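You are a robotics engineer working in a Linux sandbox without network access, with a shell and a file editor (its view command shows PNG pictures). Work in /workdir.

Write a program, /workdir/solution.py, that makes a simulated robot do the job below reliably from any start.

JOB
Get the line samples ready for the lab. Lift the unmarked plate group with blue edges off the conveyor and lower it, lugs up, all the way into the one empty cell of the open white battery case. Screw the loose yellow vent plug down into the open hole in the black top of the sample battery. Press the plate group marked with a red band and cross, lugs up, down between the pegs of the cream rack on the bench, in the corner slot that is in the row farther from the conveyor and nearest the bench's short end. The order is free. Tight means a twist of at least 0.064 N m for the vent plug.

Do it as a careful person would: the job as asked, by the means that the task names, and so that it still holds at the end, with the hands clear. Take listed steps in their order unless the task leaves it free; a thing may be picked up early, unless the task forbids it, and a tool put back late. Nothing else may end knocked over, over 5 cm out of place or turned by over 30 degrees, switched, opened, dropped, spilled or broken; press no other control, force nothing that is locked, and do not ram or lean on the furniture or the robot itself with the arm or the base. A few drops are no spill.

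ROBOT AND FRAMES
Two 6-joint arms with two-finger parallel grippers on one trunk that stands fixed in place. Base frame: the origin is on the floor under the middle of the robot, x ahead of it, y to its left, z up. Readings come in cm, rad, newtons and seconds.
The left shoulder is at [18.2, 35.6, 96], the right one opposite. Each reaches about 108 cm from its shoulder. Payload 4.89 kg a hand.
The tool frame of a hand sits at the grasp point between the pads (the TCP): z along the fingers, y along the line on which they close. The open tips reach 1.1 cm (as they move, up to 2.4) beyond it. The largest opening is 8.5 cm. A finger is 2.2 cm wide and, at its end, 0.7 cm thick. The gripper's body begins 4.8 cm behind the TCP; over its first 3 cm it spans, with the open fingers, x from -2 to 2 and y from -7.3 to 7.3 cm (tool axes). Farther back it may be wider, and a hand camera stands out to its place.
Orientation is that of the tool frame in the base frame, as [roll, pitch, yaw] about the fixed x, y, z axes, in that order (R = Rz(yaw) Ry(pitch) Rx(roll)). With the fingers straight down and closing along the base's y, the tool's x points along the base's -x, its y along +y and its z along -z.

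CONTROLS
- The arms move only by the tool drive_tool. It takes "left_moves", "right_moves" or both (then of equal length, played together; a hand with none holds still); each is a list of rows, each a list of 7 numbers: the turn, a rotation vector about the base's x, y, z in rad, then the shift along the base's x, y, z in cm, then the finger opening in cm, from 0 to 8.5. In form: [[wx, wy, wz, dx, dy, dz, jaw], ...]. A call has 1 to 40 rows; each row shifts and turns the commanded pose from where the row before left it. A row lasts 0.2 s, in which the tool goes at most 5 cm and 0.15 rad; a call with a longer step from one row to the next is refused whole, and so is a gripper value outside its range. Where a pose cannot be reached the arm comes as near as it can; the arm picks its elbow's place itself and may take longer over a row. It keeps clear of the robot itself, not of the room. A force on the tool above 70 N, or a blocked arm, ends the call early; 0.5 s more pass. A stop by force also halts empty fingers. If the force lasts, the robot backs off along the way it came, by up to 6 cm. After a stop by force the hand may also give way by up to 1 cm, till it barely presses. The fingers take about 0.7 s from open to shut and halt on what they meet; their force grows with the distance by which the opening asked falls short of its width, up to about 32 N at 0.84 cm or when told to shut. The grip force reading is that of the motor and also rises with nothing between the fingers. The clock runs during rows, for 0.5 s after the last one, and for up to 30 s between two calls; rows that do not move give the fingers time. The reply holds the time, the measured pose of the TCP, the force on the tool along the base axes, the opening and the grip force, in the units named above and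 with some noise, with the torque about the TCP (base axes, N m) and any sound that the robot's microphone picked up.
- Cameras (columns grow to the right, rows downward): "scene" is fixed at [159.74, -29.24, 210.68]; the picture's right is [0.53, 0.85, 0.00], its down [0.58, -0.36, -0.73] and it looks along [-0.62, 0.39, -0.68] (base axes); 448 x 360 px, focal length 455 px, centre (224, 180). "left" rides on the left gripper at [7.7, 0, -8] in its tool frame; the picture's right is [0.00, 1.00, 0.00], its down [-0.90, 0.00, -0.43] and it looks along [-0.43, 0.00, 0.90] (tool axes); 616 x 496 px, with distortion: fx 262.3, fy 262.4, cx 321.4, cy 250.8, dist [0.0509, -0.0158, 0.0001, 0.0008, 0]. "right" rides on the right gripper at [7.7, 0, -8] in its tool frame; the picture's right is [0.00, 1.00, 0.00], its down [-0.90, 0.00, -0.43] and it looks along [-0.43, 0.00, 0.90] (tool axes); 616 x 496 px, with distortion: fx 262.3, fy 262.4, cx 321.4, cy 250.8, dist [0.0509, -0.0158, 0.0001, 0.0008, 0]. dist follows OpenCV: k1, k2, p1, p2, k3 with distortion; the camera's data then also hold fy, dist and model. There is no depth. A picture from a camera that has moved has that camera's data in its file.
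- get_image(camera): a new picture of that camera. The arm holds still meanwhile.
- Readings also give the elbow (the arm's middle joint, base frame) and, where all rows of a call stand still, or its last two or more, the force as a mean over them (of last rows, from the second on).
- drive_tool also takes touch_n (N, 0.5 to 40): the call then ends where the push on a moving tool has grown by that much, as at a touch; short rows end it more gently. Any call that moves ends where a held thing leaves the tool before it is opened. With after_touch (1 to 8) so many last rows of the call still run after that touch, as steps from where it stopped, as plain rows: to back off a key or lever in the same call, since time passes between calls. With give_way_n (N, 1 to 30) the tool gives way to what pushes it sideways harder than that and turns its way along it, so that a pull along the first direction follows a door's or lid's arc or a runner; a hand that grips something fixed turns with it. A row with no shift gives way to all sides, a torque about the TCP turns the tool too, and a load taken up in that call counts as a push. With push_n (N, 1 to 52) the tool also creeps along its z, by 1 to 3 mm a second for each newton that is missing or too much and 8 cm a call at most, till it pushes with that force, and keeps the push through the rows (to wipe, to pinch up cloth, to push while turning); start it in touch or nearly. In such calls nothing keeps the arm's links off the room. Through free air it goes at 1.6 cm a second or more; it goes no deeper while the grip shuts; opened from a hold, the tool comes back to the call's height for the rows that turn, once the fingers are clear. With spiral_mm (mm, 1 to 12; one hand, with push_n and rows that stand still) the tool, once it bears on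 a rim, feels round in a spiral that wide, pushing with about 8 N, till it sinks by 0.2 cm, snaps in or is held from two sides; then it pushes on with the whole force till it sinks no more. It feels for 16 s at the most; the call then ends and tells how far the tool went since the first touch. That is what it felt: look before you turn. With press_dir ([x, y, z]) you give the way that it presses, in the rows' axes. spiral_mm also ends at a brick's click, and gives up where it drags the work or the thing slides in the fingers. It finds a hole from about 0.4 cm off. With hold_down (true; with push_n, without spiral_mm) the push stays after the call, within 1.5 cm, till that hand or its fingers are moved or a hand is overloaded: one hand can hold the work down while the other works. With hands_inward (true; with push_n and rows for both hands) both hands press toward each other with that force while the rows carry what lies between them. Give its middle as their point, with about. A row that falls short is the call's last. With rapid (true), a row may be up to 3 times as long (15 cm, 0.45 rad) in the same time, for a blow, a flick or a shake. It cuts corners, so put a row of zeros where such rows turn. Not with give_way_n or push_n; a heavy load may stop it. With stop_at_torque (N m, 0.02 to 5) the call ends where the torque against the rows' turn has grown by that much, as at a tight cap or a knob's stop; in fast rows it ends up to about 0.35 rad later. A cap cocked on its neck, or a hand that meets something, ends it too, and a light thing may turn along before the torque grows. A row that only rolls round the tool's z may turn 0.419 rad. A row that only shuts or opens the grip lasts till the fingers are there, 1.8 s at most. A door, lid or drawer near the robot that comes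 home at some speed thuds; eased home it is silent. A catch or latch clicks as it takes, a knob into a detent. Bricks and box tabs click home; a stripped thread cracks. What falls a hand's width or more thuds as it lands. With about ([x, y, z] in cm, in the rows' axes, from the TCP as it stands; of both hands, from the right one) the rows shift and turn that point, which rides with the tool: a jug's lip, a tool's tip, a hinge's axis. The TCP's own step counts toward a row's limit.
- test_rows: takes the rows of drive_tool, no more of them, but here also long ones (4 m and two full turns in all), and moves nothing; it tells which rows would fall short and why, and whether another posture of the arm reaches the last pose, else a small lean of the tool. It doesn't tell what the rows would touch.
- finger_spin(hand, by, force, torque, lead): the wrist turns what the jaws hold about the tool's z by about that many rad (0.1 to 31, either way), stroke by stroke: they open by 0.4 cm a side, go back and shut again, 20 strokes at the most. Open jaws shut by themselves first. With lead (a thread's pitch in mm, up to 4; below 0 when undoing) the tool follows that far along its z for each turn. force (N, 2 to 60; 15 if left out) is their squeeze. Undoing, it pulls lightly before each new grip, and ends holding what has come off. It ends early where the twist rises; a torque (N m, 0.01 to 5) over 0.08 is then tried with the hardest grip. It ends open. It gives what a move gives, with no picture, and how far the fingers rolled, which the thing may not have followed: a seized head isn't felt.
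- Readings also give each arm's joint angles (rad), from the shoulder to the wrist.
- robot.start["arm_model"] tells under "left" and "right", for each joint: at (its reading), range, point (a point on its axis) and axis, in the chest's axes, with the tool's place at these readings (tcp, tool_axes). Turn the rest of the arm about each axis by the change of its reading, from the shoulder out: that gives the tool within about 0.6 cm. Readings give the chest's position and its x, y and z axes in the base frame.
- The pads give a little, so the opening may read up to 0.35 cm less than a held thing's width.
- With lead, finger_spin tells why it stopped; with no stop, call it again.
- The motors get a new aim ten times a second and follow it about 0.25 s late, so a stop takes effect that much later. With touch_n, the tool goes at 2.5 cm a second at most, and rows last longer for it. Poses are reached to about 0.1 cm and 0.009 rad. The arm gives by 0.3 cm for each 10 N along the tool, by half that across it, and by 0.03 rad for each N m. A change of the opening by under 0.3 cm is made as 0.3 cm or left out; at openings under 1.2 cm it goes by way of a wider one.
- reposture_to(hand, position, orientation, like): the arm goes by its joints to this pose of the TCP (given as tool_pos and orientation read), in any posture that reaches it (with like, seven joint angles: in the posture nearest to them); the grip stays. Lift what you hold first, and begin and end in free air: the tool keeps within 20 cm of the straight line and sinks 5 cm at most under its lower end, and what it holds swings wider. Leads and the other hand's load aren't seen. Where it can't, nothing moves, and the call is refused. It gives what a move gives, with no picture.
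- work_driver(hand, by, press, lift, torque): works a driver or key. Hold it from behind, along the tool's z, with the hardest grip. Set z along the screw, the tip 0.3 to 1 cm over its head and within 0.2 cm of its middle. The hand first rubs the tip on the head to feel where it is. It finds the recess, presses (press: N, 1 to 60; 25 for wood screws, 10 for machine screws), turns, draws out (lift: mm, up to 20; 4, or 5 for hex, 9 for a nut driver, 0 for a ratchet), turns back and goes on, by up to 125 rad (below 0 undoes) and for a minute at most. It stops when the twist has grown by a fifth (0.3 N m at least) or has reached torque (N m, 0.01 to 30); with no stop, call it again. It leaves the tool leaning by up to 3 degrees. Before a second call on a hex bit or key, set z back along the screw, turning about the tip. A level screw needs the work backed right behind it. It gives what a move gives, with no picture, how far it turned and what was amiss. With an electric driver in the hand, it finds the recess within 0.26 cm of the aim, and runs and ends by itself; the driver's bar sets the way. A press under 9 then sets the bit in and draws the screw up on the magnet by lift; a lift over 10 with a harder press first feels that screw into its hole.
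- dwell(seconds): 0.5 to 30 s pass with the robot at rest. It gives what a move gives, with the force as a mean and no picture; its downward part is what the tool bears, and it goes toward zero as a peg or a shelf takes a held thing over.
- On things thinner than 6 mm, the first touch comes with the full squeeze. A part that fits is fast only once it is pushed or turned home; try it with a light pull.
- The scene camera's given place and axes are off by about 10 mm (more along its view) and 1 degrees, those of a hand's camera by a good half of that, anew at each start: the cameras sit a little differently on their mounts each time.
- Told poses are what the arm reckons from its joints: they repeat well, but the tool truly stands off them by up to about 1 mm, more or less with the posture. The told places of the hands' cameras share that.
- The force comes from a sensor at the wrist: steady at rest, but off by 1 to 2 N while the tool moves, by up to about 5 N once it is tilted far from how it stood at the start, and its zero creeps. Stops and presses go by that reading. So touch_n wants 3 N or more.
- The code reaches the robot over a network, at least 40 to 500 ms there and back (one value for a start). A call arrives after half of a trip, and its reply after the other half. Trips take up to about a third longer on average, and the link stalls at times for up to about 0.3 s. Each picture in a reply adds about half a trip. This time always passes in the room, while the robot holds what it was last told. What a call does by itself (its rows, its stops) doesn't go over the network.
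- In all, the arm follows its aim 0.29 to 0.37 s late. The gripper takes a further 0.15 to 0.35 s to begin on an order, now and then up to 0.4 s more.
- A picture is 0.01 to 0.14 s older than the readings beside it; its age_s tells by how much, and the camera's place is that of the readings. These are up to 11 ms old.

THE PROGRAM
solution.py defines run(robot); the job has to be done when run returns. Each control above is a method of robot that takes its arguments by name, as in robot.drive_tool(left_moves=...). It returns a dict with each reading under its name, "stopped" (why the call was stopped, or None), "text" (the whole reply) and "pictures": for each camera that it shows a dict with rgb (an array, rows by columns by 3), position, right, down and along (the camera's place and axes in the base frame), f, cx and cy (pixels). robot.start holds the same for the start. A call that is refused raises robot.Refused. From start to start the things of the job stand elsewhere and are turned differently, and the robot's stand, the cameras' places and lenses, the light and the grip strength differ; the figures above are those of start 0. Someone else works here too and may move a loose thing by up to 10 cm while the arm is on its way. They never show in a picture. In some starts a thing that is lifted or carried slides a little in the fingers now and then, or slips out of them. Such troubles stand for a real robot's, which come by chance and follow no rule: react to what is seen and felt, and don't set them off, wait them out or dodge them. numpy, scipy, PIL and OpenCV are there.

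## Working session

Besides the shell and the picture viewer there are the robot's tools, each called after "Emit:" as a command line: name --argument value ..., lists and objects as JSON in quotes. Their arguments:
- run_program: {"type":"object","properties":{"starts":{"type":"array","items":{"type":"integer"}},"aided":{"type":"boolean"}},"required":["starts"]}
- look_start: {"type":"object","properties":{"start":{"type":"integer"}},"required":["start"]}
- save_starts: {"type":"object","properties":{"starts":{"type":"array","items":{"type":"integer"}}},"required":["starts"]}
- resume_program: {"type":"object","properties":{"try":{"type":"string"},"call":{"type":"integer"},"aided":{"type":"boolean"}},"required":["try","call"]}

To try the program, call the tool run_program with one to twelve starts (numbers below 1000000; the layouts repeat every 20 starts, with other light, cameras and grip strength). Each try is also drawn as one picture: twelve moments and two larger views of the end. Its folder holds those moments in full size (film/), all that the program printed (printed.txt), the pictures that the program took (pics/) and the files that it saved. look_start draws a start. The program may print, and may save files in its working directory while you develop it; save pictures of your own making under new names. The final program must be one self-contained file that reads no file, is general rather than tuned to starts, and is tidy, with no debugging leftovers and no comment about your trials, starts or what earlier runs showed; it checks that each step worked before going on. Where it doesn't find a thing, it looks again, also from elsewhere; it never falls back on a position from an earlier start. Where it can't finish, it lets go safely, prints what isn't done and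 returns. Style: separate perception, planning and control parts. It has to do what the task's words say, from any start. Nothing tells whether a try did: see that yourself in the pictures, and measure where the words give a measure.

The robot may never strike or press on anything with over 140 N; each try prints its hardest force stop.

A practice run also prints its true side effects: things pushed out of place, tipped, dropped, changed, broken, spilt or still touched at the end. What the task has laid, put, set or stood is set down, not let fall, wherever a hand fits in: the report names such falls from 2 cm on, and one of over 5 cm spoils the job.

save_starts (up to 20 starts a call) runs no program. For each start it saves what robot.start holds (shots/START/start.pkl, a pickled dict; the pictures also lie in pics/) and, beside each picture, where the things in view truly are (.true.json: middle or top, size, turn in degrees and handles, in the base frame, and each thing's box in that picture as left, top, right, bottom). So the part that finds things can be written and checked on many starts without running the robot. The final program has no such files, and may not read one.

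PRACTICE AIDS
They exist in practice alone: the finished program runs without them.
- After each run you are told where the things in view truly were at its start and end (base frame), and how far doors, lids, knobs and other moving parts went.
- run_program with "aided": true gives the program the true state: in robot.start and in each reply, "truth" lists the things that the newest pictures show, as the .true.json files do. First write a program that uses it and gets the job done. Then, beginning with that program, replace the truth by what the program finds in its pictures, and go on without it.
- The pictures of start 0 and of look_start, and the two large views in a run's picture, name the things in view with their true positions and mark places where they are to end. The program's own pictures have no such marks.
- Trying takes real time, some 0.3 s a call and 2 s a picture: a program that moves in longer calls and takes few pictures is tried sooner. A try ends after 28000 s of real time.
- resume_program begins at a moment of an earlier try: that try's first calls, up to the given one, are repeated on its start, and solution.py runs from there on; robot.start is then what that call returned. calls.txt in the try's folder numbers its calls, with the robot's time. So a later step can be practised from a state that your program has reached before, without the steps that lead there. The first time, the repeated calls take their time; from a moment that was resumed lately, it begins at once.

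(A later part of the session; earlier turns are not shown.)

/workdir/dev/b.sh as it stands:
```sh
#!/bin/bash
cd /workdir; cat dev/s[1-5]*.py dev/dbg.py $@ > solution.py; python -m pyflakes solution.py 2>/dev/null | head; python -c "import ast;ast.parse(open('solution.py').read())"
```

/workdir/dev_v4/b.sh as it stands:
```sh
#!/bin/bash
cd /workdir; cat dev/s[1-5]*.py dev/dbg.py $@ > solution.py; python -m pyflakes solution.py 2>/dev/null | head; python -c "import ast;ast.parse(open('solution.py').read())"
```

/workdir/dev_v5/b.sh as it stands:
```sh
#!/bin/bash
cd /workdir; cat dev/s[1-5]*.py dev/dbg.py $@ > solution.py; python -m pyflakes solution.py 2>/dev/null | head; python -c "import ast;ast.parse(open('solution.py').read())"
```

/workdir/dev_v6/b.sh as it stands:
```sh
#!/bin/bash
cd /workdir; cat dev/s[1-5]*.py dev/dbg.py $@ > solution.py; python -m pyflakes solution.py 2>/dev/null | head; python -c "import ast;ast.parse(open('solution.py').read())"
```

```bash
cd /workdir; cat dev/s1_geom.py dev/s3_plan.py dev/s4_ctrl.py
```

```text
"""Gets the line samples ready for the lab.

The program has four parts: the sizes of the things and of the robot, perception, planning and control.
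The job at the end of the file puts them together. Lengths are in cm, angles in degrees, forces in N.
"""
import itertools
from contextlib import contextmanager, suppress
from dataclasses import dataclass, field, replace
from functools import cache, cached_property

import cv2
import numpy as np
from scipy.ndimage import gaussian_filter, maximum_filter
from scipy.optimize import least_squares
from scipy.sparse.csgraph import dijkstra
from scipy.spatial.distance import cdist
from scipy.spatial.transform import Rotation

# ======================================================================================================
# Sizes and small helpers
# ======================================================================================================

UP = np.array([0.0, 0.0, 1.0])
BENCH_Z, BELT_Z = 90.0, 92.0

GROUP = np.array([11.8, 3.8, 13.3])          # body of a plate group: length, thickness, height
LUG_X, LUG_WIDTH, LUG_HEIGHT = 4.35, 1.2, 1.8
CASE = np.array([27.7, 12.9, 16.0])
CASE_FLOOR, CELLS, PITCH = 0.4, 6, 4.54      # the vent holes have the pitch of the cells
BATTERY = np.array([28.4, 13.7, 17.4])
PLUG_RADIUS, PLUG_HEIGHT = 1.35, 1.6
RACK, RACK_PLATE = np.array([36.4, 31.2, 5.6]), 0.8
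THREAD_LEAD = 0.4


class Trouble(Exception):
    """A step did not work out; the message says what was seen or felt."""


@contextmanager
def attempting(what):
    """Prints a trouble and goes on after the block."""
    try:
        yield
    except Trouble as trouble:
        print(f'Trying to {what}: {trouble}.')


def direction(heading):
    a = np.radians(heading)
    return np.array([np.cos(a), np.sin(a), 0.0])


def bearing(vector):
    return float(np.degrees(np.arctan2(vector[1], vector[0])))


def wrap(angle, period=360.0):
    return (angle + period / 2) % period - period / 2


def turn(heading):
    return Rotation.from_euler('z', heading, degrees=True).as_matrix()


def pitched(heading, pitch):
    return Rotation.from_euler('ZY', [heading, pitch], degrees=True).as_matrix()


def at_height(point, z):
    return np.array([point[0], point[1], z], float)


def sind(angle):
    return np.sin(np.radians(angle))


def cosd(angle):
    return np.cos(np.radians(angle))


@dataclass
class Pose:
    """A tool pose whose fingers close level: they lean from straight down by `tilt` toward `heading`."""
    point: np.ndarray
    heading: float
    tilt: float

    @classmethod
    def of(cls, point, axes, near_heading):
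        heading = near_heading + wrap(bearing(axes[:, 1]) - 90 - near_heading)
        return cls(point, heading, float(np.degrees(np.arctan2(axes[:, 2] @ direction(heading), -axes[2, 2]))))

    @property
    def axes(self):
        return pitched(self.heading, 180 - self.tilt)

    def shifted(self, shift):
        return replace(self, point=self.point + shift)

    def drawn_back(self, distance):
        return self.shifted(-distance * self.axes[:, 2])

    def turned_about(self, centre, angle):
        return Pose(centre + turn(angle) @ (self.point - centre), self.heading + angle, self.tilt)


@dataclass
class Box:
    """A box: the middle of its foot, the heading of its first side, its size, its corners' radius and how it leans."""
    foot: np.ndarray
    heading: float
    size: np.ndarray
    rounding: float = 0.0
    lean: np.ndarray = field(default_factory=lambda: np.eye(3))

    @classmethod
    def of(cls, foot, axes, size):
        heading = bearing(axes[:, 1]) - 90
        return cls(foot, heading, size, lean=turn(-heading) @ axes)

    @classmethod
    def around(cls, middle, axes, size):
        return cls.of(middle - axes[:, 2] * size[2] / 2, axes, size)

    @property
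    def axes(self):
        return turn(self.heading) @ self.lean

    @property
    def middle(self):
        return self.point(0, 0, self.size[2] / 2)

    @property
    def tilt(self):
        return float(np.degrees(np.arccos(np.clip(self.lean[2, 2], -1, 1))))

    def point(self, x, y=0.0, z=0.0):
        return self.foot + self.axes @ [x, y, z]

    def shifted(self, shift):
        return replace(self, foot=self.foot + shift)

    def facing(self, heading):
        spin = turn(heading - self.heading)
        return replace(self, heading=heading, lean=spin.T @ self.lean @ spin)

    def distance(self, points):
        d = np.abs((points - self.foot) @ self.axes - [0, 0, self.size[2] / 2]) - np.asarray(self.size) / 2
        flat = d[..., :2] + self.rounding
        flat = np.linalg.norm(np.maximum(flat, 0), axis=-1) + np.minimum(flat.max(axis=-1), 0) - self.rounding
        return np.hypot(np.maximum(flat, 0), np.maximum(d[..., 2], 0)) + np.minimum(np.maximum(flat, d[..., 2]), 0)

    def clearance(self, obstacles):
        shares = np.array(list(itertools.product(np.linspace(-0.5, 0.5, 5), (-0.5, 0.5), np.linspace(0, 1, 5))))
        return min(obstacle.distance(self.foot + shares * self.size @ self.axes.T).min() for obstacle in obstacles)


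# ======================================================================================================
# Planning: reach and clearance
# ======================================================================================================

ARM_BASE = np.array([6.0, -42.0, 96.0])      # of the right arm; the left arm is its mirror image
UPPER_ARM, FOREARM, WRIST_OFFSET, WRIST_LINK, TOOL_LENGTH = 42.5, 39.2, 13.4, 10.0, 24.2
JOINT_LOW = np.array([-2.967, -1.658, 0.035, -1.152, -2.967, -3.054])
JOINT_HIGH = np.array([2.967, 1.955, 2.862, 4.765, 2.967, 3.054])
CAMERA_PLACE = np.array([7.7, 0.0, -8.0])
VIA_HEIGHTS, VIA_DISTANCES = (115, 119, 123, 127, 132), (0, 4, 12, 28)


def tip_reach(gap):
    """How far the finger tips reach beyond the TCP at this opening."""
    return np.sqrt(5.75 ** 2 - (gap / 2 - 0.55) ** 2) - 3.3


def hand_spheres(gap, tips=True):
    """The hand as rows (x, y, z, radius) in the tool frame."""
    e, y = tip_reach(gap), gap / 2
    side = [(x, y + 0.7, e - 3.0, 0.7) for x in (-0.5, 0.5)] + [(x, y + 1.2, e - 4.3, 0.8) for x in (-1.2, 1.2)]
    side += [(0, y + 2.1, e - 4.7, 1.3), (0, 4.2 + y / 2, -4.8, 1.0), (0, 5.9 + y / 8, -7.2, 1.1), (0, 2.5, -8.5, 2.3)]
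    side += [(-4.4, 1.15, z, 1.35) for z in (-9.2, -11.0)] + [(2.2, 1.5, -9.5, 1.6)]
    if tips:
        side += [(x, y + out, e - back, out) for x in (-0.7, 0.7) for out, back in ((0.45, 0.45), (0.6, 1.6))]
    middle = [(0, 0, -7.0, 2.2), (0, 0, -12.5, 4.3), (0, 0, -16.0, 4.2), (0, 0, -20.0, 4.3), (0, 0, -24.2, 4.3),
              (0, 0, -28.0, 4.3), (8.3, 0, -9.5, 2.0), (5.5, 0, -11.3, 1.0)]
    return np.array(side + [(x, -y, z, r) for x, y, z, r in side] + middle)


@dataclass
class Posture:
    slack: np.ndarray       # how much farther the arm could stretch; below zero where it cannot take the pose
    roll: np.ndarray        # the last joint, in rad
    links: np.ndarray       # the arm as spheres, one set for each pose


def posture(hand, points, axes):
    """Solves the arm, elbow up, for many tool poses at once."""
    mirror = np.array([1.0, -1.0 if hand == 'left' else 1.0, 1.0])
    axes = axes * mirror[:, None] * mirror
    wrist = points * mirror - ARM_BASE - TOOL_LENGTH * axes[:, :, 2]
    pan = np.arctan2(wrist[:, 1], wrist[:, 0]) - np.arcsin(
        WRIST_OFFSET / np.maximum(np.hypot(wrist[:, 0], wrist[:, 1]), WRIST_OFFSET))
    plane = Rotation.from_rotvec(pan[:, None] * UP).as_matrix()
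    out, side = plane[:, :, 0], plane[:, :, 1]
    q = plane.transpose(0, 2, 1) @ axes
    swing = np.arctan2(-q[:, 0, 2], -q[:, 2, 2])
    r = (wrist * out).sum(1) - WRIST_LINK * np.cos(swing)
    z = wrist[:, 2] + WRIST_LINK * np.sin(swing)
    span = np.hypot(r, z)
    bend = np.arccos(np.clip((span ** 2 - UPPER_ARM ** 2 - FOREARM ** 2) / (2 * UPPER_ARM * FOREARM), -1, 1))
    lift = np.arctan2(r, z) - np.arctan2(FOREARM * np.sin(bend), UPPER_ARM + FOREARM * np.cos(bend))
    roll = np.arctan2(q[:, 1, 0], q[:, 1, 1])
    joints = np.stack([pan, lift, np.maximum(bend, 0.1), lift + bend - swing, np.arccos(q[:, 1, 2]), roll], 1)
    usable = ((joints > JOINT_LOW + 0.05) & (joints < JOINT_HIGH - 0.05)).all(1) & (np.abs(q[:, 1, 2]) < 0.95)
    elbow = UPPER_ARM * (np.sin(lift)[:, None] * out + np.cos(lift)[:, None] * UP)
    end = r[:, None] * out + z[:, None] * UP
    links = []
    for a, b, radius, count in ((13.8 * side, elbow + 13.8 * side, 5.2, 10), (elbow + 2 * side, elbow + 15 * side, 5.7, 4),
                                (elbow + 0.7 * side, end + 0.7 * side, 4.0, 12), (end - 3 * side, end + 13 * side, 4.2, 6),
                                (1.38 * (end + WRIST_OFFSET * side) - 0.38 * wrist, wrist, 4.2, 6)):
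        centres = (a[:, None] + np.linspace(0, 1, count)[:, None] * (b - a)[:, None] + ARM_BASE) * mirror
        links.append(np.concatenate([centres, np.full((len(a), count, 1), radius)], 2))
    return Posture(np.where(usable, UPPER_ARM + FOREARM - span, -99.0), roll, np.concatenate(links, 1))


def stacked(poses):
    angles = [[pose.heading, 180 - pose.tilt] for pose in poses]
    return np.array([pose.point for pose in poses]), Rotation.from_euler('ZY', angles, degrees=True).as_matrix()


def body(hand, poses, spheres):
    """Slack of the arm, and the spheres of arm and hand, at each of the poses."""
    points, axes = stacked(poses)
    arm = posture(hand, points, axes)
    placed = np.repeat(spheres[None], len(poses), 0)
    placed[:, :, :3] = points[:, None] + spheres[:, :3] @ axes.transpose(0, 2, 1)
    return arm, np.concatenate([arm.links, placed], 1)


def gaps(hand, poses, spheres, obstacles):
    """The arm's posture at each of the poses, and its clearance there from each of the obstacles."""
    arm, parts = body(hand, poses, spheres)
    rows = parts.reshape(-1, 4)
    each = [(obstacle.distance(rows[:, :3]) - rows[:, 3]).reshape(len(poses), -1).min(1) for obstacle in obstacles]
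    return arm, np.array(each + [np.full(len(poses), 99.0)])


def room(hand, poses, spheres, obstacles):
    arm, each = gaps(hand, poses, spheres, obstacles)
    return arm, each.min(0)


def assess(hand, poses, spheres, obstacles):
    """The least slack of the arm and the least clearance from the obstacles along a path."""
    arm, clearance = room(hand, poses, spheres, obstacles)
    return arm.slack.min() if np.all(np.abs(np.diff(arm.roll)) < 2.0) else -99.0, clearance.min()


def between(start, goal, step=2.0, angle=6.0):
    """Poses along a straight move, without its start."""
    count = int(max(1, np.ceil(np.linalg.norm(goal.point - start.point) / step),
                    np.ceil(np.hypot(goal.heading - start.heading, goal.tilt - start.tilt) / angle)))
    return [Pose(start.point + t * (goal.point - start.point), start.heading + t * (goal.heading - start.heading),
                 start.tilt + t * (goal.tilt - start.tilt)) for t in np.arange(1, count + 1) / count]


def along(waypoints, step=2.0, angle=6.0):
    return [pose for a, b in zip(waypoints, waypoints[1:]) for pose in between(a, b, step, angle)]


def arm_base(hand):
    return ARM_BASE * [1, -1 if hand == 'left' else 1, 1]


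def unwound(hand, pose):
    """The same pose, with its heading counted so that the wrist need not turn through its stop."""
    out = pose.point - arm_base(hand)
    ahead = bearing(out) + (1 if hand == 'left' else -1) * np.degrees(np.arctan2(WRIST_OFFSET, np.hypot(*out[:2])))
    return replace(pose, heading=ahead + wrap(pose.heading - ahead))


@dataclass
class Spheres:
    """An obstacle made of rows (x, y, z, radius)."""
    rows: np.ndarray

    def distance(self, points):
        return (cdist(points, self.rows[:, :3]) - self.rows[:, 3]).min(1)


def route(hand, start, goal, spheres, obstacles, keep_low=False, margin=2.5):
    """The shortest free way to the goal, through higher and nearer places. Kept low, it goes round things if it can."""
    ends = stacked([start, goal])[0]
    at_ends = gaps(hand, [start, goal], spheres, obstacles)[1] - 0.2
    if at_ends[:, 1].min() < -1.2:
        raise Trouble(f'something stands where the {hand} hand has to go')

    def free(poses):
        arm, each = gaps(hand, poses, spheres, obstacles)
        needed = (at_ends[:, None] + 0.2 * (cdist(stacked(poses)[0], ends) - 10).clip(0)).min(2).clip(None, margin)
        return (arm.slack > 0.1) & (each >= needed).all(0), arm.roll

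    @cache
    def passable(a, b):
        good, roll = free(between(nodes[a], nodes[b]))
        return good.all() and np.all(np.abs(np.diff(roll)) < 2.0)

    points = [at_height(end - inward * direction(bearing(end - arm_base(hand))), max(height, end[2]))
              for end, height, inward in itertools.product(ends, VIA_HEIGHTS, VIA_DISTANCES)]
    if keep_low:
        points += [at_height(end + away * direction(heading), ends[:, 2].max())
                   for end, away, heading in itertools.product(ends, (9, 18), range(0, 360, 45))]
    vias = [replace(way, point=point) for point in points for way in (start, goal)]
    nodes = [start, goal, *itertools.compress(vias, free(vias)[0])]
    states = [[*node.point * [1, 1, 3 if keep_low else 1], 0.1 * node.heading, 0.1 * node.tilt] for node in nodes]
    costs = cdist(states, states) + 3.0
    while True:
        before, path = dijkstra(costs, indices=0, return_predecessors=True)[1], [1]
        while path[0] > 0:
            path.insert(0, before[path[0]])
        if path[0] < 0:
            raise Trouble(f'no free way for the {hand} hand')
        blocked = next((leg for leg in zip(path, path[1:]) if not passable(*leg)), None)
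        if blocked is None:
            return [nodes[k] for k in path[1:]]
        costs[blocked] = np.inf


def viewpoint(hand, target, heading, tilt, distance, spheres, obstacles, screens):
    """A pose near the one asked for from which the hand's camera sees the target beyond the fingers."""
    ray = np.array([-sind(13), 0.0, cosd(13)])
    screens = [screen for screen in screens if screen.distance(target) > 1.5]
    options = itertools.product(range(-10, 65, 5), (0, 15, -15, 30, -30, 50, -50, 75, -75), (0, 4, 8, 14, 22))
    for lean, swing, back in sorted(options, key=lambda o: abs(o[0]) + 0.7 * abs(o[1]) + 2 * o[2]):
        pose = Pose(target, heading + swing, tilt + lean)
        sight = target - np.linspace(4, distance + back, 12)[:, None] * (pose.axes @ ray)
        if all(screen.distance(sight).min() > 1.2 for screen in screens):
            pose = unwound(hand, replace(pose, point=sight[-1] - pose.axes @ CAMERA_PLACE))
            slack, clearance = assess(hand, [pose], spheres, obstacles)
            if slack > 2 and clearance > 3.5:
                return pose
    raise Trouble(f'the {hand} hand finds no place to look from')


# ======================================================================================================
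# Control
# ======================================================================================================

class Arm:
    """One arm. The robot takes steps, not places, so each move starts from the measured pose."""

    def __init__(self, robot, hand, readings):
        self.robot, self.hand, self.readings = robot, hand, readings
        self.jaw = 8.5

    def reading(self, name):
        return np.array(self.readings[f'{self.hand}_{name}'], float)

    @property
    def frame(self):
        return self.reading('tool_pos'), Rotation.from_euler('xyz', self.reading('orientation')).as_matrix()

    @property
    def pose(self):
        return unwound(self.hand, Pose.of(*self.frame, 0.0))

    @property
    def gap(self):
        return float(self.reading('finger_gap'))

    @property
    def load(self):
        return np.array([self.reading('contact_force'), self.reading('ft_torque')])

    def holds(self, width):
        return self.jaw < width - 0.3 and -0.45 < self.gap - width < 0.3

    def call(self, control, **arguments):
        try:
            self.readings.update(getattr(self.robot, control)(**arguments))
        except self.robot.Refused as refusal:
            raise Trouble(f'the robot refused a move: {refusal}') from refusal

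    def drive(self, turns, shifts, **options):
        """Plays rows; returns whether an asked-for touch ended them."""
        rows = np.c_[turns, shifts, np.full(len(shifts), self.jaw)]
        for first in range(0, len(rows), 40):
            self.call('drive_tool', **{f'{self.hand}_moves': rows[first:first + 40].tolist()}, **options)
            stopped = self.readings['stopped']
            if stopped and 'touch_n' in options and 'as was asked' in stopped:
                return True
            if stopped and 'spiral_mm' not in options:
                raise Trouble(f'the {self.hand} hand {stopped}')
        return False

    def follow(self, points, axes, **options):
        turns = Rotation.from_matrix(axes[1:] @ axes[:-1].transpose(0, 2, 1)).as_rotvec()
        return self.drive(turns, np.diff(points, axis=0), **options)

    def move(self, waypoints, step=4.5, **options):
        points, axes = stacked([self.pose, *along([self.pose, *waypoints], step, min(7.0, 2 * step + 1))])
        axes[0] = self.frame[1]
        return self.follow(points, axes, **options)

    def reach(self, waypoints, step=4.5, tolerance=0.1):
        """Moves through free air and makes sure of the end."""
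        def miss():
            return np.linalg.norm(self.pose.point - waypoints[-1].point)

        self.move(waypoints, step)
        if tolerance < miss() < 1.5:
            self.move(waypoints[-1:], step)
        if miss() > max(tolerance, 0.4):
            raise Trouble(f'the {self.hand} hand fell {miss():.1f} cm short of its aim')

    def shift(self, vector, step=1.0, **options):
        count = int(np.linalg.norm(vector) / step) + 1
        return self.drive(np.zeros((count, 3)), np.tile(vector / count, (count, 1)), **options)

    def meets(self, vector, force, step=0.3):
        """Feels its way along the vector; returns whether something stops it, twice at the same place."""
        end, line, left = self.frame[0] + vector, vector / np.linalg.norm(vector), np.inf
        while self.shift(vector, step, touch_n=force):
            before, left = left, (end - self.frame[0]) @ line
            if before - left < 0.15 or left < 0.05:
                return True
            vector = left * line
        return False

    def grip(self, jaw):
        self.jaw = jaw
        self.drive(np.zeros((4, 3)), np.zeros((4, 3)))
```

```bash
cd /workdir; cat dev/s3b_grips.py; cat dev/dbg.py dev/lg.sh dev/tr.py
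```

```text
# ======================================================================================================
# Planning: grips
# ======================================================================================================

WIDE, NARROW, PLUG_OPEN, LUG_OPEN = 7.0, 4.8, 3.7, 3.0    # finger openings round a group, the plug and a lug
LUG_DEPTH = 1.1
DRAG_WAY = 5.5                               # so far a group can be drawn toward the edge of the belt and still stand
GROUP_SPHERES = np.array([(x, 0, z, 2.6) for x in (-4.3, -1.4, 1.4, 4.3) for z in (1.2, 3.5, 6, 8.5, 11, 13.2)])


@dataclass
class Grip:
    """The tool's pose in a thing's own frame, the width that the fingers close on, and their opening before."""
    local: Pose
    width: float
    opening: float
    merit: float = 0.0

    @property
    def hold(self):
        return Hold.of(np.zeros(3), np.eye(3), self.local.point, self.local.axes)

    @property
    def flipped(self):
        """The same grip with the hand rolled by half a turn."""
        return replace(self, local=Pose(self.local.point, self.local.heading + 180, -self.local.tilt))

    def pose(self, hand, thing):
        return unwound(hand, Pose.of(thing.point(*self.local.point), thing.axes @ self.local.axes, 0.0))

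    def suits(self, thing):
        """The fingers close level, so they only get round what leans little across them."""
        return abs((thing.axes @ self.local.axes)[2, 1]) < 0.13 * (self.opening - self.width)

    def assess(self, hand, thing, rise, obstacles):
        """Slack and clearance on the way down to the thing."""
        if not self.suits(thing):
            return -99.0, -99.0
        poses = [self.pose(hand, thing).shifted(z * UP) for z in range(0, rise + 1, 2)]
        return assess(hand, poses, hand_spheres(self.opening), obstacles)


@dataclass
class Move:
    """A thing is gripped and brought to a target: through the air, or with the hand on `path` and without a lift."""
    thing: Box
    grip: Grip
    target: Box = None
    path: list = None


def face_grip(tilt, ahead, depth, opening=WIDE):
    """A grip on the faces of a plate group. The TCP is `ahead` of its middle and `depth` below the top of its plates."""
    merit = 2 * depth - 2 * (tilt < 0) - 15 * (opening < WIDE)
    return Grip(Pose(np.array([ahead, 0, GROUP[2] - depth]), 0, tilt), GROUP[1], opening, merit)


def lug_pose(lug_top, heading, tilt, depth, gap=LUG_WIDTH):
    """The pose at which the lowest corners of the finger tips are `depth` below the top of a lug."""
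    tips = Pose(lug_top + (1.1 * sind(tilt) - depth) * UP + sind(tilt) * direction(heading), heading, tilt)
    return tips.drawn_back(tip_reach(gap))


def lug_grip(side, heading, tilt, flipped):
    grip = Grip(lug_pose(np.array([side * LUG_X, 0, WITH_LUGS[2]]), heading, tilt, 1.2), LUG_WIDTH, LUG_OPEN)
    return grip.flipped if flipped else grip


def plug_pose(foot, heading, tilt):
    """The pose at which the finger tips end just above the foot of a vent plug."""
    reach = tip_reach(2 * PLUG_RADIUS)
    point = foot + (reach * cosd(tilt) + 1.1 * sind(tilt) + 0.2) * UP - max(0, reach * sind(tilt) - 0.6) * direction(heading)
    return Pose(point, heading, tilt)


def plug_grip(tilt):
    return Grip(plug_pose(np.zeros(3), 0, tilt), 2 * PLUG_RADIUS, PLUG_OPEN + 1)


def turning_grip(tilt, height):
    """A grip across a plug that has fallen over. The finger tips end just beyond its axis, `height` above its foot."""
    return Grip(Pose(height * UP, 0, tilt).drawn_back(tip_reach(2 * PLUG_RADIUS) - 0.5), 2 * PLUG_RADIUS, PLUG_OPEN + 1)


# These grips keep the palm and the knuckles off the lugs. Those for the belt leave the far lug free for the other hand.
BENCH_GRIPS = [face_grip(side * tilt, side * ahead, depth, opening) for opening in (WIDE, NARROW) for side in (1, -1)
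               for tilt, ahead, depth in ((20, 0.3, 2.3), (15, 0.0, 2.3), (8, 0.0, 2.3), (20, -0.3, 1.3), (15, -0.2, 1.3),
                                          (35, -0.3, 0.5), (10, 0.0, 0.5))]
BELT_GRIPS = [face_grip(50 + k, -1.1 - 0.05 * k, 0.6 - 0.03 * k) for k in range(6)]
FALLEN_GROUP_GRIPS = BENCH_GRIPS + [BELT_GRIPS[0], BELT_GRIPS[0].flipped]
FALLEN_PLUG_GRIPS = [plug_grip(0), turning_grip(135, 0.25)] + [turning_grip(tilt, 0.8) for tilt in (60, 75, 90, 180)]
FALLEN_PLUG_GRIPS += [grip.flipped for grip in FALLEN_PLUG_GRIPS]


def both_ways(box):
    return [box, box.facing(box.heading + 180)]


def best_of(options):
    """From pairs of a merit and a plan, the best plan or None."""
    return max(options, key=lambda option: option[0], default=(0, None))[1]


def plan_transfer(hand, grips, things, targets, obstacles):
    """A move whose grip can both lift the thing, given in its equal attitudes, and lower it to one of the targets."""
    def usable(grip, boxes, rise):
        rated = [(box, *grip.assess(hand, box, rise, obstacles)) for box in boxes]
        return [(box, slack, clearance) for box, slack, clearance in rated if slack > 0.5 and clearance > 0.3]

    options = []
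    for grip in grips:
        sources = usable(grip, things, 8)
        for (thing, *at_source), (target, *at_target) in itertools.product(sources, usable(grip, targets, 10) if sources else []):
            slack, clearance = np.minimum(at_source, at_target)
            swing = abs(grip.pose(hand, thing).heading - grip.pose(hand, target).heading)
            merit = grip.merit + 10 * min(clearance, 1.2) + 2 * min(slack, 3) - 0.02 * swing
            options.append((merit, Move(thing, grip, target)))
    return best_of(options)


def beside_rack(slot, rack):
    """The place just off the rack from which a group comes into a corner slot sideways."""
    return replace(slot, foot=slot.point(0, 7 * np.sign((slot.foot - rack.foot) @ slot.axes[:, 1])))


def plan_belt_grip(hand, group, conveyor, obstacles):
    """A grip for the group, or None. The closing fingers may turn it back in line with the prongs."""
    skew = np.clip(wrap(conveyor.heading - group.heading, 180), -10, 10)
    for way, share, grip in itertools.product(both_ways(group), (0, 0.5, 1), BELT_GRIPS):
        source = way.facing(way.heading + share * skew)
        slack, clearance = grip.assess(hand, source, 0, obstacles)
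        if slack > 0.4 and clearance > 0.8:
            return Move(source, grip)
    return None


def plan_drag(hand, group, conveyor, obstacles):
    """For a group beyond reach: a grip at its near end that draws it nearer along the prongs, or None."""
    outward = direction(conveyor.heading)
    way, options = DRAG_WAY + (group.foot - conveyor.foot) @ outward, []
    for tilt, short, skew in itertools.product(range(40, 59, 2), (5.5, 5.9, 6.3), (0, -4, 4)):
        grip = Grip(Pose(np.array([-short, 0, GROUP[2] - 0.9]), conveyor.heading + skew - group.heading, tilt), GROUP[1], WIDE)
        first = grip.pose(hand, group)
        path = [Pose(first.point + 0.8 * UP * (0 < d < way) - d * outward, first.heading, first.tilt - 2 * d)
                for d in np.linspace(0, way, 9)]
        slack, clearance = assess(hand, path, hand_spheres(WIDE), obstacles)
        if way > 1 and slack > 0 and clearance > 0.3 and grip.suits(group):
            merit = min(slack, 0.6) + min(slack, clearance - 0.5, 0.6) - 0.3 * short - 0.04 * abs(skew)
            options.append((merit, Move(group, grip, group.shifted(-way * outward), path[1:])))
    return best_of(options)


def stood_up(group, share):
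    """The group turned about the lower edge of its foot, by a share of the way to upright."""
    roll = np.arctan2(group.axes[2, 1], group.axes[2, 2])
    edge = -np.sign(roll) * GROUP[1] / 2 * SIDE
    axes = group.axes @ Rotation.from_rotvec(-share * roll * END).as_matrix()
    return Box.of(group.point(*edge) - axes @ edge, axes, group.size)


def plan_by_lug(hand, boxes, sides, tilts, obstacles):
    """A move that leads a group through the boxes by one lug, or None. The lug may turn between the fingers."""
    least = min(boxes[0].clearance(obstacles), 0.3) - 0.2
    if min(box.clearance(obstacles) for box in boxes) < least:
        return None
    options = []
    for side, heading, tilt, flipped, lag in itertools.product(sides, (90, -90), tilts, (False, True), (0, 0.5, 1)):
        grips = [lug_grip(side, heading, tilt * (1 - lag * share), flipped) for share in np.linspace(0, 1, len(boxes))]
        path = [grip.pose(hand, box) for grip, box in zip(grips, boxes)]
        slack, clearance = assess(hand, [path[0].shifted(4 * UP), *path, path[-1].shifted(4 * UP)], hand_spheres(LUG_OPEN), obstacles)
        if slack > 0.5 and clearance > 0.3 and grips[0].suits(boxes[0]):
            merit = 10 * min(clearance, 0.8) + min(slack, 3) - 4 * lag - 0.05 * tilt
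            options.append((merit, Move(boxes[0], grips[0], boxes[-1], path[1:])))
    return best_of(options)


def plan_stand_up(hand, group, obstacles):
    """For a group that lies on a face. If there is no room beyond its foot, it is drawn along as it rises."""
    lugward = direction(bearing(group.axes[:, 2]))
    for way in (0, 3, 6):
        boxes = [stood_up(group, share).shifted(way * min(1, 2 * share) * lugward) for share in np.linspace(0, 1, 10)]
        if move := plan_by_lug(hand, boxes, (1, -1), (45, 60, 75), obstacles):
            return move
    return None


def plan_pull(hand, group, open_place, obstacles):
    """For a group that stands too near a wall for the fingers: draws it along its length toward an open place."""
    ahead = (open_place - group.foot) @ group.axes[:, 0]
    side = np.sign(ahead)
    for way in np.arange(3, abs(ahead) + 3, 3):
        boxes = [group.shifted(side * d * direction(group.heading) + 0.3 * UP * (0 < d < way)) for d in np.arange(0, way + 1, 1.5)]
        if plan_transfer(hand, BENCH_GRIPS, both_ways(boxes[-1]), both_ways(boxes[-1]), obstacles):
            return plan_by_lug(hand, boxes, [side], (0, 15, 30), obstacles)
    return None


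def plan_plug_shift(hand, plug, places, obstacles):
    """A plug on its top is laid on its side, and one on its side is put down so nearly upright that it tips onto its
    foot. Where there is no room for that, it is only taken to a more open place."""
    attitudes = [plug.facing(plug.heading + swing) for swing in range(0, 360, 15)]
    for lean in (90, 180) if plug.tilt > 135 else (42, 90) if plug.tilt > 45 else (0,):
        middle = (PLUG_RADIUS * sind(lean) + PLUG_HEIGHT / 2 * abs(cosd(lean))) * UP
        targets = [Box.around(box.foot + middle, pitched(heading, lean), box.size) for box in places for heading in range(0, 360, 30)]
        if move := plan_transfer(hand, FALLEN_PLUG_GRIPS, attitudes, targets, obstacles):
            return move
    return None


def plan_lift(hand, grip, height):
    """The steepest way up; an arm at full stretch has to come nearer as it rises."""
    path, way = [], 0.0
    for rise in np.linspace(0, height, int(height / 2) + 2)[1:]:
        poses = [grip.shifted(rise * UP - (way + more) * direction(grip.heading)) for more in np.arange(0, 12, 0.25)]
        steps = np.argmax(room(hand, poses, hand_spheres(WIDE), [])[0].slack > min(0.2 + 0.1 * rise, 1.0))
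        path.append(poses[steps])
        way += 0.25 * steps
    return path


def plan_lug_grip(hand, group, seat_z, hover, obstacles):
    """Heading and tilt for the second hand, which takes the group by the lug that is farther from the first."""
    lug = group.point(LUG_X, 0, WITH_LUGS[2])
    for tilt, side in itertools.product(range(0, 45, 5), (90, -90)):
        grip = unwound(hand, lug_pose(lug, group.heading + side, tilt, 1.0))
        poses = [grip.shifted(3 * UP).drawn_back(3), grip.shifted(hover * UP), grip]
        seated = grip.shifted((seat_z - group.foot[2]) * UP)
        slack, clearance = assess(hand, poses, hand_spheres(LUG_OPEN), obstacles)
        if min(slack, assess(hand, [seated], hand_spheres(LUG_OPEN), [])[0]) > 1.0 and clearance > 0.3:
            return grip.heading, tilt
    raise Trouble('the second hand cannot reach the lug')


def battery_parts(battery, open_vent=None):
    """The battery as obstacles: its box, its plugs and its terminals."""
    parts = [Box(battery.foot, battery.heading, BATTERY - 0.3 * UP)]
    parts += [Box(battery.point(x, VENT_Y, BATTERY[2]), 0, LOOSE_PLUG.size, PLUG_RADIUS) for x in CELL_X if x != open_vent]
    return parts + [Box(battery.point(x, -4.3, BATTERY[2]), 0, (2.4, 2.4, 2.3), 1.2) for x in (-11.5, 11.5)]


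@dataclass
class PlugPlan:
    pick: Move
    first: float            # each stroke turns the hand from this heading ...
    last: float             # ... clockwise to this one

    @property
    def tilt(self):
        return self.pick.grip.local.tilt


def plan_plug(hand, plug, hole, obstacles):
    """The least tilt that lets the hand both pick the upright plug up and turn it in its hole, or None."""
    options = []
    for tilt in range(0, 50, 5) if plug.tilt < 15 else []:
        headings = bearing(hole - arm_base(hand)) + np.arange(-75, 76, 5)
        arm, clearance = room(hand, [plug_pose(hole + z * UP, h, tilt) for z in (0, 2.5) for h in headings],
                              hand_spheres(PLUG_OPEN), obstacles)
        free = ((arm.slack > 0.5) & (clearance > 0.1)).reshape(2, -1).all(0)
        stroke = max((list(h for h, _ in run) for ok, run in itertools.groupby(zip(headings, free), lambda p: p[1]) if ok),
                     key=len, default=[0])
        headings = bearing(plug.foot - arm_base(hand)) + np.arange(-150, 151, 10)
        rises = np.arange(1, max(hole[2] - plug.foot[2], 0) + 6, 3)
        arm, clearance = room(hand, [plug_pose(plug.foot + z * UP, h, tilt) for z in rises for h in headings],
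                              hand_spheres(PLUG_OPEN + 1), obstacles)
        clearance = np.where(arm.slack > 0.5, clearance, -9).reshape(-1, len(headings)).min(0)
        best = (np.minimum(clearance, 3) - 0.005 * np.abs(headings - stroke[-1])).argmax()
        middle, half = np.mean(stroke), min(35, np.ptp(stroke) / 2)
        if half >= 10 and clearance[best] > 0.4:
            merit = min(half, 25) + 10 * min(clearance[best], 1.2) - 0.3 * tilt
            options.append((merit, PlugPlan(Move(plug.facing(headings[best]), plug_grip(tilt)), middle + half, middle - half)))
    return best_of(options)


def furniture(rack, conveyor):
    """The bench, the conveyor with its prongs and machine, and the post between the two."""
    boxes = [Box(np.array([110.0, 0.0, 0.0]), 0, (160, 240, BENCH_Z - 0.5))]
    if conveyor:
        boxes += [Box(conveyor.point(0, 0, -10), conveyor.heading, (28, 300, 11.5)),
                  Box(conveyor.point(3, 54), conveyor.heading, (24, 60, 35)),
                  Box(conveyor.point(-25, 40, -10), conveyor.heading, (20, 40, 19))]
    if conveyor and rack:
        boxes.append(Box(rack.foot + turn(conveyor.heading) @ [25, 5, 0], conveyor.heading, (8, 8, 120)))
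    return boxes




import pickle,builtins,time,sys,traceback
np.set_printoptions(precision=2,suppress=True,linewidth=200)
_log=open("log.txt","w"); _shots=[]; _truth={}; _st={}
def log(*a,**k): builtins.print(*a,**k,file=_log,flush=True)
def print(*a): builtins.print(*a); log('PRINT',*a)
def _who(): return '/'.join([f.name for f in traceback.extract_stack() if f.name not in('_who','_run_code','_run_module_as_main','follow','complete','call','_call','drive','<module>','run','_run','do','_pic','_fit','<lambda>','<listcomp>')][-3:])
_c=Arm.call
def _call(a,control,**arguments):
    _c(a,control,**arguments)
    t=a.readings; h=a.hand; P=a.pose; _st['n']=_st.get('n',0)+1
    o={k:v for k,v in arguments.items() if not k.endswith('moves') and k not in('hand','seconds')}
    s=t['stopped'] or ''; s='TOUCH' if 'as was asked' in s else s[:90]
    log('#%d %.0f'%(_st['n'],t['clock']),h[0],_who(),P.point,'%.0f/%.1f'%(P.heading,P.tilt),'F',np.round(t[h+'_contact_force'],1),'T',np.array(t[h+'_ft_torque']),'g',t[h+'_finger_gap'],t[h+'_gripper_force'],o or '',s,*[l for l in t['text'].split('\n') if not l.startswith(('left','right','clock','chest','stopped'))])
Arm.call=_call
def _pic(self,hand):
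    r=self.robot.get_image(camera=hand); _st['n']=_st.get('n',0)+1; v=View(r['pictures'][hand],self.arms[hand].gap); v.mount(self.cameras[hand].error)
    p=dict(r['pictures'][hand]); p['rgb']=cv2.imencode('.png',np.asarray(p['rgb']))[1]
    for t in r.get('truth',[]): _truth[t['name']]=t
    _st['truth']=r.get('truth',[]); v.index=len(_shots)
    _shots.append(dict(name=_who(),hand=hand,pic=p,truth=r.get('truth',[]),gap=self.arms[hand].gap,frames={h:a.frame for h,a in self.arms.items()},error=self.cameras[hand].error))
    return v
Workplace.picture=_pic
_f=fit_edges; _fits=[]
def fit_edges(views,model,point,axes,spans,screens=(),**k):
    f=_f(views,model,point,axes,spans,screens,**k); w=_who()
    _fits.append(dict(who=w,views=[v.index for v in views],point=point,axes=axes,spans=spans,fit=(f.point,f.axes,f.score)))
    if 'find' not in w or f.score>.3:
        near=[t for t in list(_st['truth'])+list(_truth.values()) if 'foot_top_z' in t and 'white' not in t['name']]
        c=lambda t:f.point+f.axes[:,2]*t['size'][2]/2
        t=min(near,key=lambda t:np.linalg.norm(t['centre']-c(t))+(t not in _st['truth'])*.5,default=None)
        e='' if t is None or np.linalg.norm(t['centre']-c(t))>3 else 'ERR %s %s %.1f tilt %s'%(t['name'][:9],(c(t)-t['centre'])@f.axes,wrap(bearing(f.axes[:,0])-t['yaw'],90),t['tilt'])
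        log('  fit',w.replace('/fit_edges',''),[v.index for v in views],f.point,'%.1f pitch %.1f'%(bearing(f.axes[:,0]),np.degrees(-f.axes[2,0])),'moved',(f.point-point)@f.axes,'%.2f/%.2f/%d'%(f.score,f.weakest,f.samples),e)
    return f
_r=run
def run(robot):
    try: _r(robot)
    except Exception: log(traceback.format_exc()); raise
    finally: pickle.dump((_shots,_fits),open('shots.pkl','wb'))
_ct=cell_texture
def cell_texture(*a):
    t=_ct(*a); log('   tex %.3f'%t,end=''); return t
#!/bin/bash
# usage: lg.sh RUN [extra grep -v pattern]
grep -v "survey/\|look/go\|go/reach\|find/fit\|genexpr>/fit \|find_fallen${2:+\\|$2}" /workdir/runs/$1/log.txt | sed 's/  */ /g; s/\[ /[/g; s/ \]/]/g' | cut -c1-${W:-190}
import pickle,sys,numpy as np
S,F=pickle.load(open(f'runs/{sys.argv[1]}/shots.pkl','rb')); last={}
for i,s in enumerate(S):
    for t in s['truth']:
        if t['name'] in('plate group','red-crossed plate group','empty battery case','dry sample battery','fourth rack slot') or (t['name']=='vent plug' and abs(t['centre'][2]-108.2)>.15):
            c=np.array(t.get('centre',t.get('top')))
            if t['name'] not in last or np.linalg.norm(last[t['name']]-c)>.15:
                if t['name'] in last: print(i,s['name'],t['name'],c,'yaw',t.get('yaw'),'tilt',t.get('tilt'),'tcp',s['frames']['left' if t['name']=='plate group' else 'right'][0])
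                last[t['name']]=c
```

```bash
cd /workdir; dev/b.sh; grep -c DROP solution.py; cat summ.py | head -60
```

```text
0
import json,pickle
for s in range(20):
    d=pickle.load(open(f'shots/{s}/start.pkl','rb'))
    print('==',s,'L',d['left_tool_pos'],d['left_orientation'],'R',d['right_tool_pos'],d['right_orientation'],'scene',d['pictures']['scene']['position'],d['pictures']['scene']['along'],d['pictures']['scene']['f'],d['pictures']['left']['f'],d['pictures']['right']['f'])
    seen={}
    for c in ['scene','right','left']:
        for t in json.load(open(f'shots/{s}/pics/000_{c}.true.json'))['things']:
            k=(t['name'],tuple(t.get('centre',t.get('top'))))
            seen.setdefault(k,[t,[]])[1].append(c[0])
    for k in sorted(seen):
        t,cs=seen[k]
        print('   ',t['name'],k[1],t.get('size'),t.get('yaw'),t.get('tilt'), '' if 'size' in t else t)
```

Emit:
run_program --starts '[84,95,87,89,92,98]' --aided true

```text
start 84: the program ran to its end; ended at 365 s after 158 calls; force stops 0; side effects: none; picture: runs/032_start84/film.png
truly, at the start (base frame, cm): plate group middle [107.5, 54.2, 99.5], turned 45.0 degrees; dry sample battery middle [81.3, -21.9, 99.6], turned 44.0 degrees; red-crossed plate group middle [42.1, 4.5, 97.5], turned 45.0 degrees; fourth rack slot top [82.7, -1.4, 90.8], turned 45.0 degrees; vent plug middle [71.8, -15.3, 108.2], turned 44.0 degrees; vent plug middle [75.0, -18.6, 108.2], turned 44.0 degrees; white plate group middle [60.3, 12.8, 97.9], turned 135.0 degrees; vent plug middle [62.9, -4.9, 90.8], turned 45.0 degrees; vent plug middle [78.2, -21.8, 108.2], turned 44.0 degrees
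truly, at the end (base frame, cm): plate group middle [69.8, 22.5, 97.9], turned -45.0 degrees; dry sample battery middle [81.3, -21.9, 99.6], turned 44.0 degrees; red-crossed plate group middle [82.6, -1.5, 98.3], turned -135.0 degrees; fourth rack slot top [82.7, -1.4, 90.8], turned 45.0 degrees
truly, parts that move: tamper foot slides from 0 (shut) to 28 (open) mm: -0 at the start, -0 to -0 on the way, -0 at the end; slat belt slides from 0 (shut) to 520 (open) mm: -0 at the start, -0 to -0 on the way, -0 at the end; top bench drawer slides from 0 (shut) to 380 (open) mm: 0 at the start, 0 to 0 on the way, 0 at the end
The job is done.

start 95: the program ran to its end; ended at 435 s after 178 calls; force stops 0; side effects: none; picture: runs/032_start95/film.png
truly, at the start (base frame, cm): plate group middle [107.5, 54.2, 99.5], turned 45.0 degrees; dry sample battery middle [71.1, -24.3, 99.6], turned 156.0 degrees; red-crossed plate group middle [42.2, -3.0, 97.5], turned 45.0 degrees; fourth rack slot top [82.7, -1.4, 90.8], turned 45.0 degrees; vent plug middle [72.2, -27.3, 108.2], turned 156.0 degrees; vent plug middle [70.3, -31.5, 108.2], turned 156.0 degrees; vent plug middle [74.1, -23.2, 108.2], turned 156.0 degrees; vent plug middle [68.5, -35.6, 108.2], turned 156.0 degrees; vent plug middle [75.9, -19.0, 108.2], turned 156.0 degrees; white plate group middle [60.4, 5.2, 97.9], turned 135.0 degrees; vent plug middle [62.9, -4.9, 90.8], turned 45.0 degrees; white plate group middle [63.6, 8.4, 97.9], turned 135.0 degrees; white plate group middle [66.8, 11.6, 97.9], turned 135.0 degrees
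truly, at the end (base frame, cm): plate group middle [69.8, 14.8, 97.9], turned -45.0 degrees; dry sample battery middle [71.1, -24.3, 99.6], turned 156.0 degrees; red-crossed plate group middle [82.7, -1.4, 98.3], turned 45.0 degrees; fourth rack slot top [82.7, -1.4, 90.8], turned 45.0 degrees; vent plug middle [68.5, -35.6, 108.2], turned 156.0 degrees; vent plug middle [70.3, -31.5, 108.2], turned 156.0 degrees; vent plug middle [72.2, -27.3, 108.2], turned 156.0 degrees
truly, parts that move: tamper foot slides from 0 (shut) to 28 (open) mm: -0 at the start, -0 to -0 on the way, -0 at the end; slat belt slides from 0 (shut) to 520 (open) mm: -0 at the start, -0 to -0 on the way, 0 at the end
Trying to press the red-marked plate group into the rack: the right hand stopped in row 7 (right hand): the held thing left the tool; the commanded pose is now the measured one.
The job is done.

start 87: the program ran to its end; ended at 360 s after 158 calls; force stops 0; side effects: none; picture: runs/032_start87/film.png
truly, at the start (base frame, cm): plate group middle [111.0, 50.6, 99.5], turned 45.0 degrees; dry sample battery middle [89.9, -45.8, 99.6], turned -140.0 degrees; red-crossed plate group middle [51.6, -5.0, 97.5], turned 45.0 degrees; fourth rack slot top [86.3, -5.0, 90.8], turned 45.0 degrees
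truly, at the end (base frame, cm): plate group middle [79.3, 12.9, 97.9], turned -45.0 degrees; dry sample battery middle [89.9, -45.8, 99.6], turned -140.0 degrees; red-crossed plate group middle [86.1, -5.1, 98.3], turned 45.0 degrees; fourth rack slot top [86.3, -5.0, 90.8], turned 45.0 degrees
truly, parts that move: tamper foot slides from 0 (shut) to 28 (open) mm: -0 at the start, -0 to -0 on the way, -0 at the end; slat belt slides from 0 (shut) to 520 (open) mm: -0 at the start, -0 to -0 on the way, -0 at the end; top bench drawer slides from 0 (shut) to 380 (open) mm: 0 at the start, 0 to 0 on the way, 0 at the end
The job is done.

start 89: the program ran to its end; ended at 451 s after 187 calls; force stops 0; side effects: none; picture: runs/032_start89/film.png
truly, at the start (base frame, cm): plate group middle [111.0, 50.6, 99.5], turned 45.0 degrees; dry sample battery middle [76.9, -25.9, 99.6], turned 54.0 degrees; red-crossed plate group middle [46.7, -5.7, 97.5], turned 45.0 degrees; vent plug middle [66.4, -21.0, 108.2], turned 54.0 degrees; vent plug middle [70.1, -23.7, 108.2], turned 54.0 degrees
truly, at the end (base frame, cm): plate group middle [74.3, 12.2, 97.9], turned -45.0 degrees; dry sample battery middle [76.9, -25.9, 99.6], turned 54.0 degrees; red-crossed plate group middle [86.2, -5.1, 98.3], turned 45.0 degrees; fourth rack slot top [86.3, -5.0, 90.8], turned 45.0 degrees; vent plug middle [66.4, -21.0, 108.2], turned 54.0 degrees; vent plug middle [70.1, -23.7, 108.2], turned 54.0 degrees; vent plug middle [73.8, -26.4, 108.2], turned 54.0 degrees
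truly, parts that move: tamper foot slides from 0 (shut) to 28 (open) mm: -0 at the start, -0 to -0 on the way, -0 at the end; slat belt slides from 0 (shut) to 520 (open) mm: -0 at the start, -0 to -0 on the way, -0 at the end; top bench drawer slides from 0 (shut) to 380 (open) mm: 0 at the start, 0 to 0 on the way, 0 at the end
Trying to press the red-marked plate group into the rack: the right hand stopped in row 4 (right hand): the held thing left the tool; the commanded pose is now the measured one.
Trying to put the red-marked plate group back: the right hand stopped in row 1 (right hand): the held thing left the tool; the commanded pose is now the measured one.
The job is done.

start 92: the program ran to its end; ended at 549 s after 208 calls; force stops 0; side effects: none; picture: runs/032_start92/film.png
truly, at the start (base frame, cm): plate group middle [111.0, 50.6, 99.5], turned 45.0 degrees; dry sample battery middle [81.5, -40.0, 99.6], turned 45.0 degrees; red-crossed plate group middle [46.2, -6.1, 97.5], turned 45.0 degrees; fourth rack slot top [86.3, -5.0, 90.8], turned 45.0 degrees
truly, at the end (base frame, cm): plate group middle [73.8, 11.7, 97.9], turned -45.0 degrees; dry sample battery middle [81.4, -40.0, 99.6], turned 45.0 degrees; red-crossed plate group middle [86.2, -5.0, 98.3], turned 45.0 degrees; fourth rack slot top [86.3, -5.0, 90.8], turned 45.0 degrees; vent plug middle [71.8, -33.6, 108.2], turned 45.0 degrees; vent plug middle [75.0, -36.8, 108.2], turned 45.0 degrees
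truly, parts that move: tamper foot slides from 0 (shut) to 28 (open) mm: -0 at the start, -0 to -0 on the way, -0 at the end; slat belt slides from 0 (shut) to 520 (open) mm: -0 at the start, -0 to -0 on the way, 0 at the end; top bench drawer slides from 0 (shut) to 380 (open) mm: 0 at the start, 0 to 0 on the way, 0 at the end; middle bench drawer slides from 0 (shut) to 380 (open) mm: 0 at the start, 0 to 0 on the way, 0 at the end
Trying to screw the vent plug into the sample battery: the right hand stopped in row 16 (right hand): the held thing left the tool; the commanded pose is now the measured one.
Trying to press the red-marked plate group into the rack: the right hand stopped in row 8 (right hand): the held thing left the tool; the commanded pose is now the measured one.
Trying to put the red-marked plate group back: the right hand stopped in row 1 (right hand): the held thing left the tool; the commanded pose is now the measured one.
The job is done.

start 98: the program ran to its end; ended at 650 s after 247 calls; force stops 0; side effects: none; picture: runs/032_start98/film.png
truly, at the start (base frame, cm): plate group middle [111.0, 50.6, 99.5], turned 45.0 degrees; dry sample battery middle [79.5, -39.8, 99.6], turned -135.0 degrees; red-crossed plate group middle [51.9, -0.4, 97.5], turned 45.0 degrees; fourth rack slot top [86.3, -5.0, 90.8], turned 45.0 degrees
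truly, at the end (base frame, cm): plate group middle [79.6, 17.5, 97.9], turned -45.0 degrees; dry sample battery middle [79.6, -39.9, 99.6], turned -135.0 degrees; red-crossed plate group middle [70.3, -18.5, 91.9], turned 42.0 degrees; fourth rack slot top [86.3, -5.0, 90.8], turned 45.0 degrees; vent plug middle [73.1, -30.3, 108.2], turned 91.0 degrees; vent plug middle [76.3, -33.5, 108.2], turned -135.0 degrees
truly, parts that move: tamper foot slides from 0 (shut) to 28 (open) mm: -0 at the start, -0 to -0 on the way, -0 at the end; slat belt slides from 0 (shut) to 520 (open) mm: -0 at the start, -0 to -0 on the way, -0 at the end; top bench drawer slides from 0 (shut) to 380 (open) mm: 0 at the start, 0 to 0 on the way, 0 at the end
Trying to press the red-marked plate group into the rack: the right hand stopped in row 9 (right hand): the held thing left the tool; the commanded pose is now the measured one.
Trying to press the red-marked plate group into the rack: no grip reaches the red-marked plate group as it stands or lies.
Trying to press the red-marked plate group into the rack: no grip reaches the red-marked plate group as it stands or lies.
Trying to press the red-marked plate group into the rack: no grip reaches the red-marked plate group as it stands or lies.
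Trying to press the red-marked plate group into the rack: no grip reaches the red-marked plate group as it stands or lies.
Trying to lower the blue-edged plate group into the case: the left hand stopped in row 7 (left hand): the held thing left the tool; the commanded pose is now the measured one.
Trying to press the red-marked plate group into the rack: no grip reaches the red-marked plate group as it stands or lies.
Trying to press the red-marked plate group into the rack: no grip reaches the red-marked plate group as it stands or lies.
Trying to press the red-marked plate group into the rack: no grip reaches the red-marked plate group as it stands or lies.
Trying to press the red-marked plate group into the rack: no grip reaches the red-marked plate group as it stands or lies.
Trying to press the red-marked plate group into the rack: no grip reaches the red-marked plate group as it stands or lies.
Not done: press the red-marked plate group into the rack.
```

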